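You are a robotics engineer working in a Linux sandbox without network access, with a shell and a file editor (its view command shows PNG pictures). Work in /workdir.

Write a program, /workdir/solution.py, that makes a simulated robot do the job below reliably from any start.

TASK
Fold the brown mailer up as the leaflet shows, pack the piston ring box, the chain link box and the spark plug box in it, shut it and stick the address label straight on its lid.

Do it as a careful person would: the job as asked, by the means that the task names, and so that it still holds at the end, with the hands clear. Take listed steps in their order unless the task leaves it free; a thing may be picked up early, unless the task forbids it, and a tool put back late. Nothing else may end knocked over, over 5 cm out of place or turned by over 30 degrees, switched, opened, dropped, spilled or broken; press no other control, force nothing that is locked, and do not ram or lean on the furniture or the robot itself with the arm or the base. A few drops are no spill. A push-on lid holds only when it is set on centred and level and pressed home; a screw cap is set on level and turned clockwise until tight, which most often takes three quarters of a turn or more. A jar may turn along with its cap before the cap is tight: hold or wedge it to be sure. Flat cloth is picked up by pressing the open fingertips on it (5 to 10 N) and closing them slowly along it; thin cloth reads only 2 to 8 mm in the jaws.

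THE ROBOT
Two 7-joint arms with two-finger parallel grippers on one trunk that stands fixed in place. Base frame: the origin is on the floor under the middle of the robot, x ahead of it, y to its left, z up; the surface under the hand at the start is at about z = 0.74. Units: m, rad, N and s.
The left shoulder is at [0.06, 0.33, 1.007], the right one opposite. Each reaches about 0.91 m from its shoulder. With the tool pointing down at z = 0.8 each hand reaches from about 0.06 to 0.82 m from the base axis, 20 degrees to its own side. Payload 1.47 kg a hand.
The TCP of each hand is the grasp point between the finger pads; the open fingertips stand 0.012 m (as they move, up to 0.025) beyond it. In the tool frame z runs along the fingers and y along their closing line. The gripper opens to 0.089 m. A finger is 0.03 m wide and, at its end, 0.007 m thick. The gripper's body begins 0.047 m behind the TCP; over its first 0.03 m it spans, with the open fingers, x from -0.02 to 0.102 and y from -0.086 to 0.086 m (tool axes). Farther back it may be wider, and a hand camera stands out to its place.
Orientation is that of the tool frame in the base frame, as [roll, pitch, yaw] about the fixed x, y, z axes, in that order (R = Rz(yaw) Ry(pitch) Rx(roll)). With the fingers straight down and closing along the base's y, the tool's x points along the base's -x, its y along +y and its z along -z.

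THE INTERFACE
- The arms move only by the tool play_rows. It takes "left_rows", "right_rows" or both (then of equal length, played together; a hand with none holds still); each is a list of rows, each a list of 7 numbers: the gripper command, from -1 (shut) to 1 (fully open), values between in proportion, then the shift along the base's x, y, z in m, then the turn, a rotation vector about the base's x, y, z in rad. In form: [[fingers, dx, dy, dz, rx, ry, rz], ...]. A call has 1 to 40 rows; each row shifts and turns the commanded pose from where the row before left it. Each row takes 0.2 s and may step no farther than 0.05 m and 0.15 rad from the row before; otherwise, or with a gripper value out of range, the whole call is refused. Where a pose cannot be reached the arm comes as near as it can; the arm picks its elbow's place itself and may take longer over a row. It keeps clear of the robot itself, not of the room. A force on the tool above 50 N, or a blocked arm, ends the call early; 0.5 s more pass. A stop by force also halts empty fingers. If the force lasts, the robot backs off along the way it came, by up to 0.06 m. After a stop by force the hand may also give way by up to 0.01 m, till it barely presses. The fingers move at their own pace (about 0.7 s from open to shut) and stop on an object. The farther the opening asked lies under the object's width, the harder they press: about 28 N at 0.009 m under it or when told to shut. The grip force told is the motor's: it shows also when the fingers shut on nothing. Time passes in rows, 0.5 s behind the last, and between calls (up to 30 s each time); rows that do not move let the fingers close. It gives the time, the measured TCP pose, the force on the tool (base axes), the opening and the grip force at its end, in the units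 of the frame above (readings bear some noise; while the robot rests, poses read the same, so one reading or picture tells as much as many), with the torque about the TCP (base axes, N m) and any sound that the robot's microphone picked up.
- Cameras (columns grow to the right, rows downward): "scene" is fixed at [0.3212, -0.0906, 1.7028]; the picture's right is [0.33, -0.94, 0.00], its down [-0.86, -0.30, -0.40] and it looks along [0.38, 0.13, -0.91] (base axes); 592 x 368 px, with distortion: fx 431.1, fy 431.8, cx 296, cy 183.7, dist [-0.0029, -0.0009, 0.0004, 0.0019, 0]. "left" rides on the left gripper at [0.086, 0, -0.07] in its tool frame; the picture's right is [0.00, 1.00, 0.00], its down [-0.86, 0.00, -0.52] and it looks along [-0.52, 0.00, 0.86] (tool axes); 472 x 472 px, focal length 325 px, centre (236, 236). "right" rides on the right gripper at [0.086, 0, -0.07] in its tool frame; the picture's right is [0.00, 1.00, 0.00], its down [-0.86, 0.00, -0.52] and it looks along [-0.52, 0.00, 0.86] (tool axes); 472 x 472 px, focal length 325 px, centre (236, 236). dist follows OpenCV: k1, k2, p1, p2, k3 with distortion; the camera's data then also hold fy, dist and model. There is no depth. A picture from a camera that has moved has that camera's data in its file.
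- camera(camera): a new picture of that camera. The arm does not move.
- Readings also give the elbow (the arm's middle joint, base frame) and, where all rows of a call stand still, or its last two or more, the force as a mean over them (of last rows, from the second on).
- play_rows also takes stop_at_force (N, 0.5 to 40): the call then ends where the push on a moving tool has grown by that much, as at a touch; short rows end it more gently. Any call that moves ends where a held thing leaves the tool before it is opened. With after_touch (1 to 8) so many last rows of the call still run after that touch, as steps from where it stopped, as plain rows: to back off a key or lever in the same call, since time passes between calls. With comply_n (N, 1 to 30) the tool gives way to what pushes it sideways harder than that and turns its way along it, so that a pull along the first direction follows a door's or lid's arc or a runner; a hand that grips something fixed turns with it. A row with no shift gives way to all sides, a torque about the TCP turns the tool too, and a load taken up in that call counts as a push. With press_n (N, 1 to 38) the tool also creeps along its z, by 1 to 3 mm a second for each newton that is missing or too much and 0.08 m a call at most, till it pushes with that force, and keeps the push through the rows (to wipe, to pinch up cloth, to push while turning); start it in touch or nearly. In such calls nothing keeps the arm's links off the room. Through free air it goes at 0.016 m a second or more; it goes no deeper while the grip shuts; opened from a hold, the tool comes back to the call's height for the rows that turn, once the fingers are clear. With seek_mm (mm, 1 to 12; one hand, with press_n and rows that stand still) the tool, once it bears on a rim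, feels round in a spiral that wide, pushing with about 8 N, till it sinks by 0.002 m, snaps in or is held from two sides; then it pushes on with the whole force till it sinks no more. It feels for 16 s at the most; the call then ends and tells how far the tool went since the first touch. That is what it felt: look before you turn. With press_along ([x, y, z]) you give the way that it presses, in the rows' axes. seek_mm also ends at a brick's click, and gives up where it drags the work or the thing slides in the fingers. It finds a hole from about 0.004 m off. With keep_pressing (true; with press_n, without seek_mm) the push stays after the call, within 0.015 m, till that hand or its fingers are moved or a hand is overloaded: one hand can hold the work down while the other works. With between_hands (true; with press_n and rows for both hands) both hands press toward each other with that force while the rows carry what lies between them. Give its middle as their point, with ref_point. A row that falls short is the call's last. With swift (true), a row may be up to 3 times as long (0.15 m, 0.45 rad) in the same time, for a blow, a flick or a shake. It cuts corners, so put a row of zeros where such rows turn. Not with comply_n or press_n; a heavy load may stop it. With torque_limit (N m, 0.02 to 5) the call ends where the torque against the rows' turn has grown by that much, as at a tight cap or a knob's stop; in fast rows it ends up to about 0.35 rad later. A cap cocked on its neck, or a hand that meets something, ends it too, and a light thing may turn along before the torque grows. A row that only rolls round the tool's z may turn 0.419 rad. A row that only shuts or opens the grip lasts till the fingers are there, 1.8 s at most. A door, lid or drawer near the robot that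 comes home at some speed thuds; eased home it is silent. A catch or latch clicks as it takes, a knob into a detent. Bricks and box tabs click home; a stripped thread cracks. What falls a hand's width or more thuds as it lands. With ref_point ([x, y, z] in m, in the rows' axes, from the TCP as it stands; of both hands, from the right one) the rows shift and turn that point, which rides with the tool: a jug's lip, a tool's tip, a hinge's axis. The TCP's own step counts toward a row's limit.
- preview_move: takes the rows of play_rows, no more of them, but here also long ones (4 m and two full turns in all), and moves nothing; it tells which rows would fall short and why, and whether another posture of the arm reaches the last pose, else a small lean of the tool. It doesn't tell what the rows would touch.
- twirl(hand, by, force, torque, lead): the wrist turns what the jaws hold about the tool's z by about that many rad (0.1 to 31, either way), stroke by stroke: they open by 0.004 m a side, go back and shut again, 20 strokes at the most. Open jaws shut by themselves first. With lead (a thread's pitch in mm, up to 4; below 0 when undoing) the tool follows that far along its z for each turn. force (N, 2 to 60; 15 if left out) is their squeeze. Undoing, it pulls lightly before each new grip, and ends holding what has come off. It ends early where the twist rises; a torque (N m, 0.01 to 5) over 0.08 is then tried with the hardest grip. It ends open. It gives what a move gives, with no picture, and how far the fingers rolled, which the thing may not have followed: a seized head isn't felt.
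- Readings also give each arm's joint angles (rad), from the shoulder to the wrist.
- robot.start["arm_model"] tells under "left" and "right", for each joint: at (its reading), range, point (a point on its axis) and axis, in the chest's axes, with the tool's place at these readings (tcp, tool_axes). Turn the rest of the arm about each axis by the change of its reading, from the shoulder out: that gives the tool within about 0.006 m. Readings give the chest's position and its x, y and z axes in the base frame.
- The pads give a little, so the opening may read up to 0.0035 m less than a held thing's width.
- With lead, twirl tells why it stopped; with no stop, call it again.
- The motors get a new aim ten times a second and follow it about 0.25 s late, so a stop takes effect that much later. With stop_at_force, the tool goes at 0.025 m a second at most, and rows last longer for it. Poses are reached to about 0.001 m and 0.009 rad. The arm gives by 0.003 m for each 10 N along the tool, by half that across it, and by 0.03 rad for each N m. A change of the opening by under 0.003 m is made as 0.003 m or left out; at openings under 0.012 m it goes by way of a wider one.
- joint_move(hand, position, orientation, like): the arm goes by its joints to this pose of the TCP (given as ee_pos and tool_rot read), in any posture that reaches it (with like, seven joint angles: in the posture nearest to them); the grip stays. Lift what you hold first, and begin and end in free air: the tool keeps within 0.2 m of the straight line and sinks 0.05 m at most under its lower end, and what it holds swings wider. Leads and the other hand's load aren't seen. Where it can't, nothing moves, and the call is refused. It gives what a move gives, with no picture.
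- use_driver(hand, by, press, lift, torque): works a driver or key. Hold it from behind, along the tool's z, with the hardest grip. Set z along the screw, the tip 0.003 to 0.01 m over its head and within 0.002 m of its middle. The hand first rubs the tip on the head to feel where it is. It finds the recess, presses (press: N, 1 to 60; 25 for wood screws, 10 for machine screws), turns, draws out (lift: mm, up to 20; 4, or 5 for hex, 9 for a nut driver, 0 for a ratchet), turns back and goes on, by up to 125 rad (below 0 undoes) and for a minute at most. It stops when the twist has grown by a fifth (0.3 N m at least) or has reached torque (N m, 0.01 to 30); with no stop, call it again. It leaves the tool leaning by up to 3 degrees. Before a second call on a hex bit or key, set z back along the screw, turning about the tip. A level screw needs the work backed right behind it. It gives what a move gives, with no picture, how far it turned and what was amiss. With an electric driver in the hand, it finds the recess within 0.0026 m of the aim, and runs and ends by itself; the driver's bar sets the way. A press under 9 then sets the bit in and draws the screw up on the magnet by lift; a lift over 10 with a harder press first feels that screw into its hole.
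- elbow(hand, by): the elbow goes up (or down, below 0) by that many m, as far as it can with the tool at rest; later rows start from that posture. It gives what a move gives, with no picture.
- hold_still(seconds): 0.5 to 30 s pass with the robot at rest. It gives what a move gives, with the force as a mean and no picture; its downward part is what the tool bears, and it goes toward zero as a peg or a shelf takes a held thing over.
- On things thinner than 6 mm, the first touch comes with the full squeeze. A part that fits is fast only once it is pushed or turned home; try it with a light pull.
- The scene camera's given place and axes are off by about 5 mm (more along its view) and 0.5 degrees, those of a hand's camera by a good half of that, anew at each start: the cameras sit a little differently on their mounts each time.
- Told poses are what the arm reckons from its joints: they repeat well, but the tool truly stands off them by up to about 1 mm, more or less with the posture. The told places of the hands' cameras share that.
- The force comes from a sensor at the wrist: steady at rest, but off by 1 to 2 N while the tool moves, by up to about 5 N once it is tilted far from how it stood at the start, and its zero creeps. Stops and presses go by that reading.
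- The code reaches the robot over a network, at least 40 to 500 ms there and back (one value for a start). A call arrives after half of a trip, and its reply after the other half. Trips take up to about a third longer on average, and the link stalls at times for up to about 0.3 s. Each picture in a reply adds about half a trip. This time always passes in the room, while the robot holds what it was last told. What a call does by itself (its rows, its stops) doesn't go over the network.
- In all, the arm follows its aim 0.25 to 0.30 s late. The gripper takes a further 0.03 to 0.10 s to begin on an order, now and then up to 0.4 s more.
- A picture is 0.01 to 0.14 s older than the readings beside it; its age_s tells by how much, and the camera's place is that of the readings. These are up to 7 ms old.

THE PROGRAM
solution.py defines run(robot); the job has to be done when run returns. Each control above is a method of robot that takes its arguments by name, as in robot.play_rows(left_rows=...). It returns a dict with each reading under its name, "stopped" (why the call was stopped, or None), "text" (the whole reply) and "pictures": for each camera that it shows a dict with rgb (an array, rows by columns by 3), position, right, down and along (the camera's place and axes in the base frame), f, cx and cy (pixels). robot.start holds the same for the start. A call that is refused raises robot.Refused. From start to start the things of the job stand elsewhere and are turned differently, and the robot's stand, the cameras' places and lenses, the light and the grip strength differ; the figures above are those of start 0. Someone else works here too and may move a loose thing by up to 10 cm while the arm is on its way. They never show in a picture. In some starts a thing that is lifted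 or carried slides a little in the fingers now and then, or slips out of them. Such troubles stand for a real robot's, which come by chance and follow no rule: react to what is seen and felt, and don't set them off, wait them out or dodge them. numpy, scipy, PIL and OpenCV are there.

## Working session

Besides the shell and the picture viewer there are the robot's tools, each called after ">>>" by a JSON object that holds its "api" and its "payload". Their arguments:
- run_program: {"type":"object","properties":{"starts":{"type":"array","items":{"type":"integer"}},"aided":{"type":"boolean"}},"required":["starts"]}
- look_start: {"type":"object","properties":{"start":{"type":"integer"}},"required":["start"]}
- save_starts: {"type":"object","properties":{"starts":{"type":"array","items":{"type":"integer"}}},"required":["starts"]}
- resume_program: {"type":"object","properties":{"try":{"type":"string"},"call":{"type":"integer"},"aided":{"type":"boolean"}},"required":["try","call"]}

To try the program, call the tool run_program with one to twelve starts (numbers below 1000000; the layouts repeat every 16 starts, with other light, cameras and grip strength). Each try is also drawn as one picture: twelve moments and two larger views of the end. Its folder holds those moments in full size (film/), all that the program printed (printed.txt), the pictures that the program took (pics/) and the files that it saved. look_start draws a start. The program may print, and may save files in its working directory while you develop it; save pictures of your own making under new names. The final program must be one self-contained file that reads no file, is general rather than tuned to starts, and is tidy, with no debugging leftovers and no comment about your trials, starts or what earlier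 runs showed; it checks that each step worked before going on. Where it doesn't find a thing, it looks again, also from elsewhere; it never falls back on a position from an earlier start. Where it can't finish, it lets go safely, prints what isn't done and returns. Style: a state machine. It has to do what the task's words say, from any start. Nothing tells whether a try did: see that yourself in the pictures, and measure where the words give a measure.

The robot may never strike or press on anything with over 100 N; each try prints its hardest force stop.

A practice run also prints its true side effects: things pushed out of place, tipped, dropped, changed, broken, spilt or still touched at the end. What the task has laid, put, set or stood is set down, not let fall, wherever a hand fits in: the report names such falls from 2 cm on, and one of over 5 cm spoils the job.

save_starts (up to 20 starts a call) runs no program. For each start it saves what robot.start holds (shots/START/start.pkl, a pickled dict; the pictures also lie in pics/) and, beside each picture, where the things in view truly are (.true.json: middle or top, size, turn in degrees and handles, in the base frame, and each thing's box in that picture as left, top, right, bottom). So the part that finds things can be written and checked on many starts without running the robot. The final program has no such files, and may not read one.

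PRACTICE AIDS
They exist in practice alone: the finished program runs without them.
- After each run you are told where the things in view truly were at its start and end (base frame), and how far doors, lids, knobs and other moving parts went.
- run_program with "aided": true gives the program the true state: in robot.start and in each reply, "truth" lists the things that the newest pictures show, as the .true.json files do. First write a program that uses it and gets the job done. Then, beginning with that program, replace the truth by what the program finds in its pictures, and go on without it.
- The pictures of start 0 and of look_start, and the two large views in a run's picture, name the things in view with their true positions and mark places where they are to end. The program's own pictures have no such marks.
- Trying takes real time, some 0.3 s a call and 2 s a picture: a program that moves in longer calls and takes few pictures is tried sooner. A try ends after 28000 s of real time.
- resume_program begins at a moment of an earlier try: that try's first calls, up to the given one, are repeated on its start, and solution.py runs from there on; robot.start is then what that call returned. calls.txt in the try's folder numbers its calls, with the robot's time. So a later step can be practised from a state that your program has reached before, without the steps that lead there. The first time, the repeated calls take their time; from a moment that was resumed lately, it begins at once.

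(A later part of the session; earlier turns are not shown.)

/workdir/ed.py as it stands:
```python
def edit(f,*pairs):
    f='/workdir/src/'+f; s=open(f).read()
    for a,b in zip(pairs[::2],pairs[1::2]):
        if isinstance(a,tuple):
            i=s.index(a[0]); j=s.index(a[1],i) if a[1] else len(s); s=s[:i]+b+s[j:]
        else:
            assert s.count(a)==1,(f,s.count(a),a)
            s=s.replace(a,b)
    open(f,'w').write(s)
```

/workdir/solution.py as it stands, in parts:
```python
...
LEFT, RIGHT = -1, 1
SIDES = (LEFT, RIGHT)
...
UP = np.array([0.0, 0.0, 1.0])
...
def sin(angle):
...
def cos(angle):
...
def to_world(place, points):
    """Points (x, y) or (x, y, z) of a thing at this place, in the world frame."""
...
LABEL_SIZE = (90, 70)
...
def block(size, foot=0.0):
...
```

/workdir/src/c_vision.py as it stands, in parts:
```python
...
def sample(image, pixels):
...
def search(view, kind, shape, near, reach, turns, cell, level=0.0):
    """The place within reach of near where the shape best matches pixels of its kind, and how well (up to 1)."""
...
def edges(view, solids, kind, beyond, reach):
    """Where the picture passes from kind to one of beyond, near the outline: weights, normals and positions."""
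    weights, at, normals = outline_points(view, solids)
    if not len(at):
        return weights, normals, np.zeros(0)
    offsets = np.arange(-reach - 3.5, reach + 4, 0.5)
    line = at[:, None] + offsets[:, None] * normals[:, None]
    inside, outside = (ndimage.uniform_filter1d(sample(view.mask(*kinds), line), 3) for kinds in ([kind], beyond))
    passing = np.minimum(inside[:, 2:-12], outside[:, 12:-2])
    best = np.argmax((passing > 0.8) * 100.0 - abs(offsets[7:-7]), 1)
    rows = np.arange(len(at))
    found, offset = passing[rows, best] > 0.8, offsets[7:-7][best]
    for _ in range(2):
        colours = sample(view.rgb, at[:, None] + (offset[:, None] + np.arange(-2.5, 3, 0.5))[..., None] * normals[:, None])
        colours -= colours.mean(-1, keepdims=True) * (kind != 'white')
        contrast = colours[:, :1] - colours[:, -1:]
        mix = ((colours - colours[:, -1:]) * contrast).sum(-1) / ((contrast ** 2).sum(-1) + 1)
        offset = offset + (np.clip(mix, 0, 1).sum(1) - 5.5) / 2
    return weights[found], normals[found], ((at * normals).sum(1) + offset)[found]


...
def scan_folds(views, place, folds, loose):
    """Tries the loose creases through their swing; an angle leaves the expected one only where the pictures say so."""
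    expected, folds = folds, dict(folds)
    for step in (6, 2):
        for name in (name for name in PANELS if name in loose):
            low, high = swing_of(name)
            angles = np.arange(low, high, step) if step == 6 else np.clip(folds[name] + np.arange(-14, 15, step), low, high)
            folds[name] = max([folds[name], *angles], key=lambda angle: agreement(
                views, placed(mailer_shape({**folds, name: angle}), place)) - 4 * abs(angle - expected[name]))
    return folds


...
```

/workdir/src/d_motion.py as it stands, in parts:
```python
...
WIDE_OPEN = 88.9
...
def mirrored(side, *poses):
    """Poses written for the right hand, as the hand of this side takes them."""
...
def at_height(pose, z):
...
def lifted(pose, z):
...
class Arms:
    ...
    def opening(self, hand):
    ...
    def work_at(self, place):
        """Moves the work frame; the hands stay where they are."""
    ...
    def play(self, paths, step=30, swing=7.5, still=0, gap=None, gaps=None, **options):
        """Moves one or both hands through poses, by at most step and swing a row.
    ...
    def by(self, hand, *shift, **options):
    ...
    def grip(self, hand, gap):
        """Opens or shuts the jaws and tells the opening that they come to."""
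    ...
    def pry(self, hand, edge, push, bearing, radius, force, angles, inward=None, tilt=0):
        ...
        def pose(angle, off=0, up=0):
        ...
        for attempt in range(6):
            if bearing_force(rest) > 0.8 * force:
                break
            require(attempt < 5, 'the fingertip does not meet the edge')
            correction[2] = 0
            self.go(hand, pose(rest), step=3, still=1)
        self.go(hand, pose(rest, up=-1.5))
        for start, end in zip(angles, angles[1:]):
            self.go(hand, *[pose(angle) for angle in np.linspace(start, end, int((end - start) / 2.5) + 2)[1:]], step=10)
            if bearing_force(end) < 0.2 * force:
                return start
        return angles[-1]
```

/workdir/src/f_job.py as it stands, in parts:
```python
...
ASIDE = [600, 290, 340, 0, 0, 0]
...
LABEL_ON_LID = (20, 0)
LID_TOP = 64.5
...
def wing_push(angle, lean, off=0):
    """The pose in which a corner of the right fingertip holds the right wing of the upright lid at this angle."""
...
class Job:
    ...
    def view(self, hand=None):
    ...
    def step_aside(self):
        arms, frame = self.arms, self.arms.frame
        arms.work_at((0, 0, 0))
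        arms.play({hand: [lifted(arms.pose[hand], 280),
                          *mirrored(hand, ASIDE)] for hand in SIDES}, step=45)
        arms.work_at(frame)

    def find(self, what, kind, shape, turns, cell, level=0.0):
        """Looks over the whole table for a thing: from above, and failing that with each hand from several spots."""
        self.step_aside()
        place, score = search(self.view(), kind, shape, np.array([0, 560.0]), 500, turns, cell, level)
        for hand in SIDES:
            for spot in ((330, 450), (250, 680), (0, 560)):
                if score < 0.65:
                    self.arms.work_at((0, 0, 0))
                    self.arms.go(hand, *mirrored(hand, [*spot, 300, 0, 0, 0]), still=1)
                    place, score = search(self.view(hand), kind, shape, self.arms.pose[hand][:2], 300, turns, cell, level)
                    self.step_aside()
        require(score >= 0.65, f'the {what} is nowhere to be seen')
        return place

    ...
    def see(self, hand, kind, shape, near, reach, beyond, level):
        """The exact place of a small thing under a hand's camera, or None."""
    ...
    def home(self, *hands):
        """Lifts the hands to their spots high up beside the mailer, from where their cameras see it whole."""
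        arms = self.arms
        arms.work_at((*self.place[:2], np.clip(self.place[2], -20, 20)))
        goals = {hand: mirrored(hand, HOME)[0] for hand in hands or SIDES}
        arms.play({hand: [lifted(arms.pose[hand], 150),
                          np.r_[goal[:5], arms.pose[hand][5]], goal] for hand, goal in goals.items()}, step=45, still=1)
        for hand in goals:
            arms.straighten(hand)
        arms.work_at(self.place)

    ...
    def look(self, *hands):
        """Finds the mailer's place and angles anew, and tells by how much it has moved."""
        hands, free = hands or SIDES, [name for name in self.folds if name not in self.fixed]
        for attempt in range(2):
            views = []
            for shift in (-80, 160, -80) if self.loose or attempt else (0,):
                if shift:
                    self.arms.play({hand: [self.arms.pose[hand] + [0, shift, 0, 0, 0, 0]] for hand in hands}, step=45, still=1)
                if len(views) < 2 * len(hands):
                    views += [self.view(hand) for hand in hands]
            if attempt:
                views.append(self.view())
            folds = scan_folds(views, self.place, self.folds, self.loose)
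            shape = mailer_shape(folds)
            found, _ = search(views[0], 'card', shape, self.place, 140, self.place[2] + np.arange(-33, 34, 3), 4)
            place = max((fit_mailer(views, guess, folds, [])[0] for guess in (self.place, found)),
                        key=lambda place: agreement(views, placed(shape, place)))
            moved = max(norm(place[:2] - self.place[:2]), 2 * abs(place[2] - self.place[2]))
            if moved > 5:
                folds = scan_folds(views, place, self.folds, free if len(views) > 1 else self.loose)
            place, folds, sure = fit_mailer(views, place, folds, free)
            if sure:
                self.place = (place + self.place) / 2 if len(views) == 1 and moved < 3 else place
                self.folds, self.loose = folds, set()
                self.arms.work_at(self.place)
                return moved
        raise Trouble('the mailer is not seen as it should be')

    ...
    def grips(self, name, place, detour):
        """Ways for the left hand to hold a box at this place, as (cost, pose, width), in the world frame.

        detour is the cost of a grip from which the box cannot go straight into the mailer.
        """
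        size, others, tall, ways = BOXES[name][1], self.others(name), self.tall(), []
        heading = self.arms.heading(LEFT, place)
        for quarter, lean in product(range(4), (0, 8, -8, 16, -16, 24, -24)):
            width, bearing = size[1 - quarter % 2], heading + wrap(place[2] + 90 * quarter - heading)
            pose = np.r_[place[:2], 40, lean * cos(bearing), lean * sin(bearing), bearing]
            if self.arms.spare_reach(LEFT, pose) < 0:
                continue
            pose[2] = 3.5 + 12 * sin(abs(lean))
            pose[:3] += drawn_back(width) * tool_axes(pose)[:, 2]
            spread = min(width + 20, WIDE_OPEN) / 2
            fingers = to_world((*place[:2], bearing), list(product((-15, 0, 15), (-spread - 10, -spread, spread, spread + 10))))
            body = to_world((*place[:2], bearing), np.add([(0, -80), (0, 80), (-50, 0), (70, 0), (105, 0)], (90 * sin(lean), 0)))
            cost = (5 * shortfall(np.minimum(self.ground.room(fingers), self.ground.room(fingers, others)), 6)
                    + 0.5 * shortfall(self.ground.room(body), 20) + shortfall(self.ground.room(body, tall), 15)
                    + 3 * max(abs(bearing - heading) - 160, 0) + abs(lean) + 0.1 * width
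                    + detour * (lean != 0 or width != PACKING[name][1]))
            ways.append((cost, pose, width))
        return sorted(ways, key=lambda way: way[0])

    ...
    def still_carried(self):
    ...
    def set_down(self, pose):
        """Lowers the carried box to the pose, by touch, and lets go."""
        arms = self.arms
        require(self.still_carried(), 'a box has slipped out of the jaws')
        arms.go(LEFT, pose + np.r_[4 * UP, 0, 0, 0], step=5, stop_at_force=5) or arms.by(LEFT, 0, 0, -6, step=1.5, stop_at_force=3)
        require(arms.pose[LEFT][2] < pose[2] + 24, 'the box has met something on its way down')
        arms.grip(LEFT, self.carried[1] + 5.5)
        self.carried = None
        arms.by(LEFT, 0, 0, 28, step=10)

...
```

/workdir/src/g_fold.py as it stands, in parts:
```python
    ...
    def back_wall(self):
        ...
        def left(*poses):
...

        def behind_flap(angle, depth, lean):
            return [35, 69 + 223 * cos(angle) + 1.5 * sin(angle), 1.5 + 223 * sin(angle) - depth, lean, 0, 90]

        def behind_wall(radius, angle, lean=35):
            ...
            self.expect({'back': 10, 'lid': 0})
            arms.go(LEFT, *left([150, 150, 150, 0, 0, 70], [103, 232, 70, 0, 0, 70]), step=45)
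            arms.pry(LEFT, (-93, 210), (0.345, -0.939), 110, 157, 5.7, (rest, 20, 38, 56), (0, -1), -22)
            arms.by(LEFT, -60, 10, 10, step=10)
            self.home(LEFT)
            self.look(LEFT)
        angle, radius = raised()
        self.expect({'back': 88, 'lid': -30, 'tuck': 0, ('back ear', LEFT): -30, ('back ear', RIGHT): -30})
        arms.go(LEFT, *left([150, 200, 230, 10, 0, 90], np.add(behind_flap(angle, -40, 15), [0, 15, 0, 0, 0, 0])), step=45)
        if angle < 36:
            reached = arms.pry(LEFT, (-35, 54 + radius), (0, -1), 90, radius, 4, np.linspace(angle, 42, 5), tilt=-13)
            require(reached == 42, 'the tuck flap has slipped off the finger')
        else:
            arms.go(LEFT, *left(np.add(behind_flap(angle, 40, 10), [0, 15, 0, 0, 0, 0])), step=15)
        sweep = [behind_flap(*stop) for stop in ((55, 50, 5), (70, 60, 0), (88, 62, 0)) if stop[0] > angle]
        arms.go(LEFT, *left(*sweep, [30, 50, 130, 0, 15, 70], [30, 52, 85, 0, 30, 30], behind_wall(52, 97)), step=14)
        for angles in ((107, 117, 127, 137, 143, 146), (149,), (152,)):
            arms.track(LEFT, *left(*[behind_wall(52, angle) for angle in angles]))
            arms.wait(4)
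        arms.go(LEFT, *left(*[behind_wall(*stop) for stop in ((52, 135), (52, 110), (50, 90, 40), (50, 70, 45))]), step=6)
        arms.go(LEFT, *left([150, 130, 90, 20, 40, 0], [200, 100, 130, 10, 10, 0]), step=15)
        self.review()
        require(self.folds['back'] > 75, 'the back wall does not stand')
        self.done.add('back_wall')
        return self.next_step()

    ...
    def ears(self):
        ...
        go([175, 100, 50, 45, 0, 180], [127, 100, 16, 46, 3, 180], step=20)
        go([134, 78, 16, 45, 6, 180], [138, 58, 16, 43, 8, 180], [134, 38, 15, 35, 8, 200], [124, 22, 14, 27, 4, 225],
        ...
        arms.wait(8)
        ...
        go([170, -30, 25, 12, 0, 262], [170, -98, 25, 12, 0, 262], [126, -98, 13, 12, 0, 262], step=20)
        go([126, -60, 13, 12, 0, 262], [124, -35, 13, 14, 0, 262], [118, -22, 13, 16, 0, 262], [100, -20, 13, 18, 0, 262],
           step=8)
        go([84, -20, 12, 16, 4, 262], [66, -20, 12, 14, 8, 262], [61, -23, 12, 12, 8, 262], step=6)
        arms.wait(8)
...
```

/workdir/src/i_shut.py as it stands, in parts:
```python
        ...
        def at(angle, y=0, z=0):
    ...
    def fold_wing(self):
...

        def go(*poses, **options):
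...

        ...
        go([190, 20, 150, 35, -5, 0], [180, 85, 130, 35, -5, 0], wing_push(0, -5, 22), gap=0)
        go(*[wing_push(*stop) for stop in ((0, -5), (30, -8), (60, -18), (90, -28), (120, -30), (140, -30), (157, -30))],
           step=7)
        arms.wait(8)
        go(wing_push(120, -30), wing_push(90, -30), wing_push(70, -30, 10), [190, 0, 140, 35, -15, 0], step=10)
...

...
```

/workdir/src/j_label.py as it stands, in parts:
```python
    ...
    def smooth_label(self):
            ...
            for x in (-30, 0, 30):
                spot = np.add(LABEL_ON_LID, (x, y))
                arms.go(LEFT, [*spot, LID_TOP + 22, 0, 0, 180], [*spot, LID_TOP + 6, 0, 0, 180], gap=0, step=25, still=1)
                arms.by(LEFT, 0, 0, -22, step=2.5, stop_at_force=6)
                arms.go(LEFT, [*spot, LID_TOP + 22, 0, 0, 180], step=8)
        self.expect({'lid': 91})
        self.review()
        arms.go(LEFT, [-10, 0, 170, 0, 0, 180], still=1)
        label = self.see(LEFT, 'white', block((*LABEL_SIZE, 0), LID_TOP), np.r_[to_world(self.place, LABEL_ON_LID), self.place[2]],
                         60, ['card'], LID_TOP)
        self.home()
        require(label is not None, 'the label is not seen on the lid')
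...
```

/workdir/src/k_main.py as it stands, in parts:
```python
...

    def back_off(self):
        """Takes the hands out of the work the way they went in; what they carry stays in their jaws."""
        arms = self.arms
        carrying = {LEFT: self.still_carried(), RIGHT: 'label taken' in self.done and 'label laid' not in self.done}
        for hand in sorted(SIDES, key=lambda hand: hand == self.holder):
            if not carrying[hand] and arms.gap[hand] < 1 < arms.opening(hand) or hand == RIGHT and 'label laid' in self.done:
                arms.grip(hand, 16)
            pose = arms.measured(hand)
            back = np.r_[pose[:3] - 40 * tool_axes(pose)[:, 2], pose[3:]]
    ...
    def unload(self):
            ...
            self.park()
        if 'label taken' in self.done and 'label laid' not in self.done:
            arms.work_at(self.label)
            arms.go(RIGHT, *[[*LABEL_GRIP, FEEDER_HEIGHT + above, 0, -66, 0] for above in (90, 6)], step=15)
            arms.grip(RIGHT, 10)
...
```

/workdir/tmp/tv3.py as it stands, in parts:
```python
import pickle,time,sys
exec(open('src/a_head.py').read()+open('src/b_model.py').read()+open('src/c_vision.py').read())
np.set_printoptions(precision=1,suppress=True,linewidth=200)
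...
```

```bash
cd /workdir; cp -r src bak100; cat > /tmp/e1.py <<'P'
import sys; sys.path.insert(0,'/workdir')
from ed import edit
edit('c_vision.py',
"""        colours = sample(view.rgb, at[:, None] + (offset[:, None] + np.arange(-2.5, 3, 0.5))[..., None] * normals[:, None])
""","""        across = offset[:, None] + np.arange(-2.5, 3, 0.5)
        colours = sample(view.rgb, at[:, None] + across[..., None] * normals[:, None])
""",
"""            angles = np.arange(low, high, step) if step == 6 else np.clip(folds[name] + np.arange(-14, 15, step), low, high)
""","""            nearby = np.clip(folds[name] + np.arange(-14, 15, step), low, high)
            angles = np.arange(low, high, step) if step == 6 else nearby
""")
edit('d_motion.py',
"""            self.go(hand, *[pose(angle) for angle in np.linspace(start, end, int((end - start) / 2.5) + 2)[1:]], step=10)
""","""            self.go(hand, *map(pose, np.linspace(start, end, int((end - start) / 2.5) + 2)[1:]), step=10)
""")
edit('f_job.py',
"""        arms.play({hand: [lifted(arms.pose[hand], 280),
                          *mirrored(hand, ASIDE)] for hand in SIDES}, step=45)
""","""        arms.play({hand: [lifted(arms.pose[hand], 280), *mirrored(hand, ASIDE)] for hand in SIDES}, step=45)
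""",
"""                    place, score = search(self.view(hand), kind, shape, self.arms.pose[hand][:2], 300, turns, cell, level)
""","""                    under = self.arms.pose[hand][:2]
                    place, score = search(self.view(hand), kind, shape, under, 300, turns, cell, level)
""",
"""        arms.play({hand: [lifted(arms.pose[hand], 150),
                          np.r_[goal[:5], arms.pose[hand][5]], goal] for hand, goal in goals.items()}, step=45, still=1)
""","""        arms.play({hand: [lifted(arms.pose[hand], 150), np.r_[goal[:5], arms.pose[hand][5]], goal]
                   for hand, goal in goals.items()}, step=45, still=1)
""",
"""                    self.arms.play({hand: [self.arms.pose[hand] + [0, shift, 0, 0, 0, 0]] for hand in hands}, step=45, still=1)
""","""                    self.arms.play({hand: [self.arms.pose[hand] + [0, shift, 0, 0, 0, 0]] for hand in hands},
                                   step=45, still=1)
""",
"""            spread = min(width + 20, WIDE_OPEN) / 2
            fingers = to_world((*place[:2], bearing), list(product((-15, 0, 15), (-spread - 10, -spread, spread, spread + 10))))
            body = to_world((*place[:2], bearing), np.add([(0, -80), (0, 80), (-50, 0), (70, 0), (105, 0)], (90 * sin(lean), 0)))
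""","""            spread, hand = min(width + 20, WIDE_OPEN) / 2, (*place[:2], bearing)
            fingers = to_world(hand, list(product((-15, 0, 15), (-spread - 10, -spread, spread, spread + 10))))
            body = to_world(hand, np.add([(0, -80), (0, 80), (-50, 0), (70, 0), (105, 0)], (90 * sin(lean), 0)))
""",
"""        arms.go(LEFT, pose + np.r_[4 * UP, 0, 0, 0], step=5, stop_at_force=5) or arms.by(LEFT, 0, 0, -6, step=1.5, stop_at_force=3)
""","""        if not arms.go(LEFT, at_height(pose, pose[2] + 4), step=5, stop_at_force=5):
            arms.by(LEFT, 0, 0, -6, step=1.5, stop_at_force=3)
""")
edit('g_fold.py',
"""        arms.go(LEFT, *left([150, 200, 230, 10, 0, 90], np.add(behind_flap(angle, -40, 15), [0, 15, 0, 0, 0, 0])), step=45)
""","""        arms.go(LEFT, *left([150, 200, 230, 10, 0, 90], behind_flap(angle, -40, 15, 15)), step=45)
""",
"""            arms.go(LEFT, *left(np.add(behind_flap(angle, 40, 10), [0, 15, 0, 0, 0, 0])), step=15)
""","""            arms.go(LEFT, *left(behind_flap(angle, 40, 10, 15)), step=15)
""",
"""        def behind_flap(angle, depth, lean):
            return [35, 69 + 223 * cos(angle) + 1.5 * sin(angle), 1.5 + 223 * sin(angle) - depth, lean, 0, 90]
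""","""        def behind_flap(angle, depth, lean, off=0):
            return [35, 69 + off + 223 * cos(angle) + 1.5 * sin(angle), 1.5 + 223 * sin(angle) - depth, lean, 0, 90]
""",
"""        arms.go(LEFT, *left(*[behind_wall(*stop) for stop in ((52, 135), (52, 110), (50, 90, 40), (50, 70, 45))]), step=6)
""","""        release = [behind_wall(*stop) for stop in ((52, 135), (52, 110), (50, 90, 40), (50, 70, 45))]
        arms.go(LEFT, *left(*release), step=6)
""",
"""        go([126, -60, 13, 12, 0, 262], [124, -35, 13, 14, 0, 262], [118, -22, 13, 16, 0, 262], [100, -20, 13, 18, 0, 262],
           step=8)
""","""        go([126, -60, 13, 12, 0, 262], [124, -35, 13, 14, 0, 262], [118, -22, 13, 16, 0, 262],
           [100, -20, 13, 18, 0, 262], step=8)
""")
edit('i_shut.py',
"""        go(*[wing_push(*stop) for stop in ((0, -5), (30, -8), (60, -18), (90, -28), (120, -30), (140, -30), (157, -30))],
           step=7)
""","""        go(*map(wing_push, (0, 30, 60, 90, 120, 140, 157), (-5, -8, -18, -28, -30, -30, -30)), step=7)
""")
edit('j_label.py',
"""                spot = np.add(LABEL_ON_LID, (x, y))
                arms.go(LEFT, [*spot, LID_TOP + 22, 0, 0, 180], [*spot, LID_TOP + 6, 0, 0, 180], gap=0, step=25, still=1)
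                arms.by(LEFT, 0, 0, -22, step=2.5, stop_at_force=6)
                arms.go(LEFT, [*spot, LID_TOP + 22, 0, 0, 180], step=8)
""","""                over = np.r_[np.add(LABEL_ON_LID, (x, y)), LID_TOP + 22, 0, 0, 180]
                arms.go(LEFT, over, at_height(over, LID_TOP + 6), gap=0, step=25, still=1)
                arms.by(LEFT, 0, 0, -22, step=2.5, stop_at_force=6)
                arms.go(LEFT, over, step=8)
""",
"""        label = self.see(LEFT, 'white', block((*LABEL_SIZE, 0), LID_TOP), np.r_[to_world(self.place, LABEL_ON_LID), self.place[2]],
                         60, ['card'], LID_TOP)
""","""        wanted = np.r_[to_world(self.place, LABEL_ON_LID), self.place[2]]
        label = self.see(LEFT, 'white', block((*LABEL_SIZE, 0), LID_TOP), wanted, 60, ['card'], LID_TOP)
""")
edit('k_main.py',
"""        carrying = {LEFT: self.still_carried(), RIGHT: 'label taken' in self.done and 'label laid' not in self.done}
        for hand in sorted(SIDES, key=lambda hand: hand == self.holder):
            if not carrying[hand] and arms.gap[hand] < 1 < arms.opening(hand) or hand == RIGHT and 'label laid' in self.done:
                arms.grip(hand, 16)
""","""        carrying = {LEFT: self.still_carried(), RIGHT: self.label_in_hand()}
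        for hand in sorted(SIDES, key=lambda hand: hand == self.holder):
            pinching = arms.gap[hand] < 1 < arms.opening(hand) or (hand == RIGHT and 'label laid' in self.done)
            if pinching and not carrying[hand]:
                arms.grip(hand, 16)
""",
"""    def back_off(self):
""","""    def label_in_hand(self):
        return 'label taken' in self.done and 'label laid' not in self.done

    def back_off(self):
""",
"""        if 'label taken' in self.done and 'label laid' not in self.done:
            arms.work_at(self.label)
""","""        if self.label_in_hand():
            arms.work_at(self.label)
""",
"""        if 'label taken' in self.done and 'label laid' not in self.done:
            return 'lay_label'
        self.loose""","""        if self.label_in_hand():
            return 'lay_label'
        self.loose""")
P
python3 /tmp/e1.py && awk 'length>120 {print FILENAME": "FNR}' src/[a-y]_*.py; MAXTR=6 ./dev.sh none; tail -5 solution.py | cut -c1-200
```

```text
    print(*log[-6:],'END',state,NC[0],sep='; ')
MAXTR=6
OVERRIDE=''
STOP=['none']
CK=[]
```

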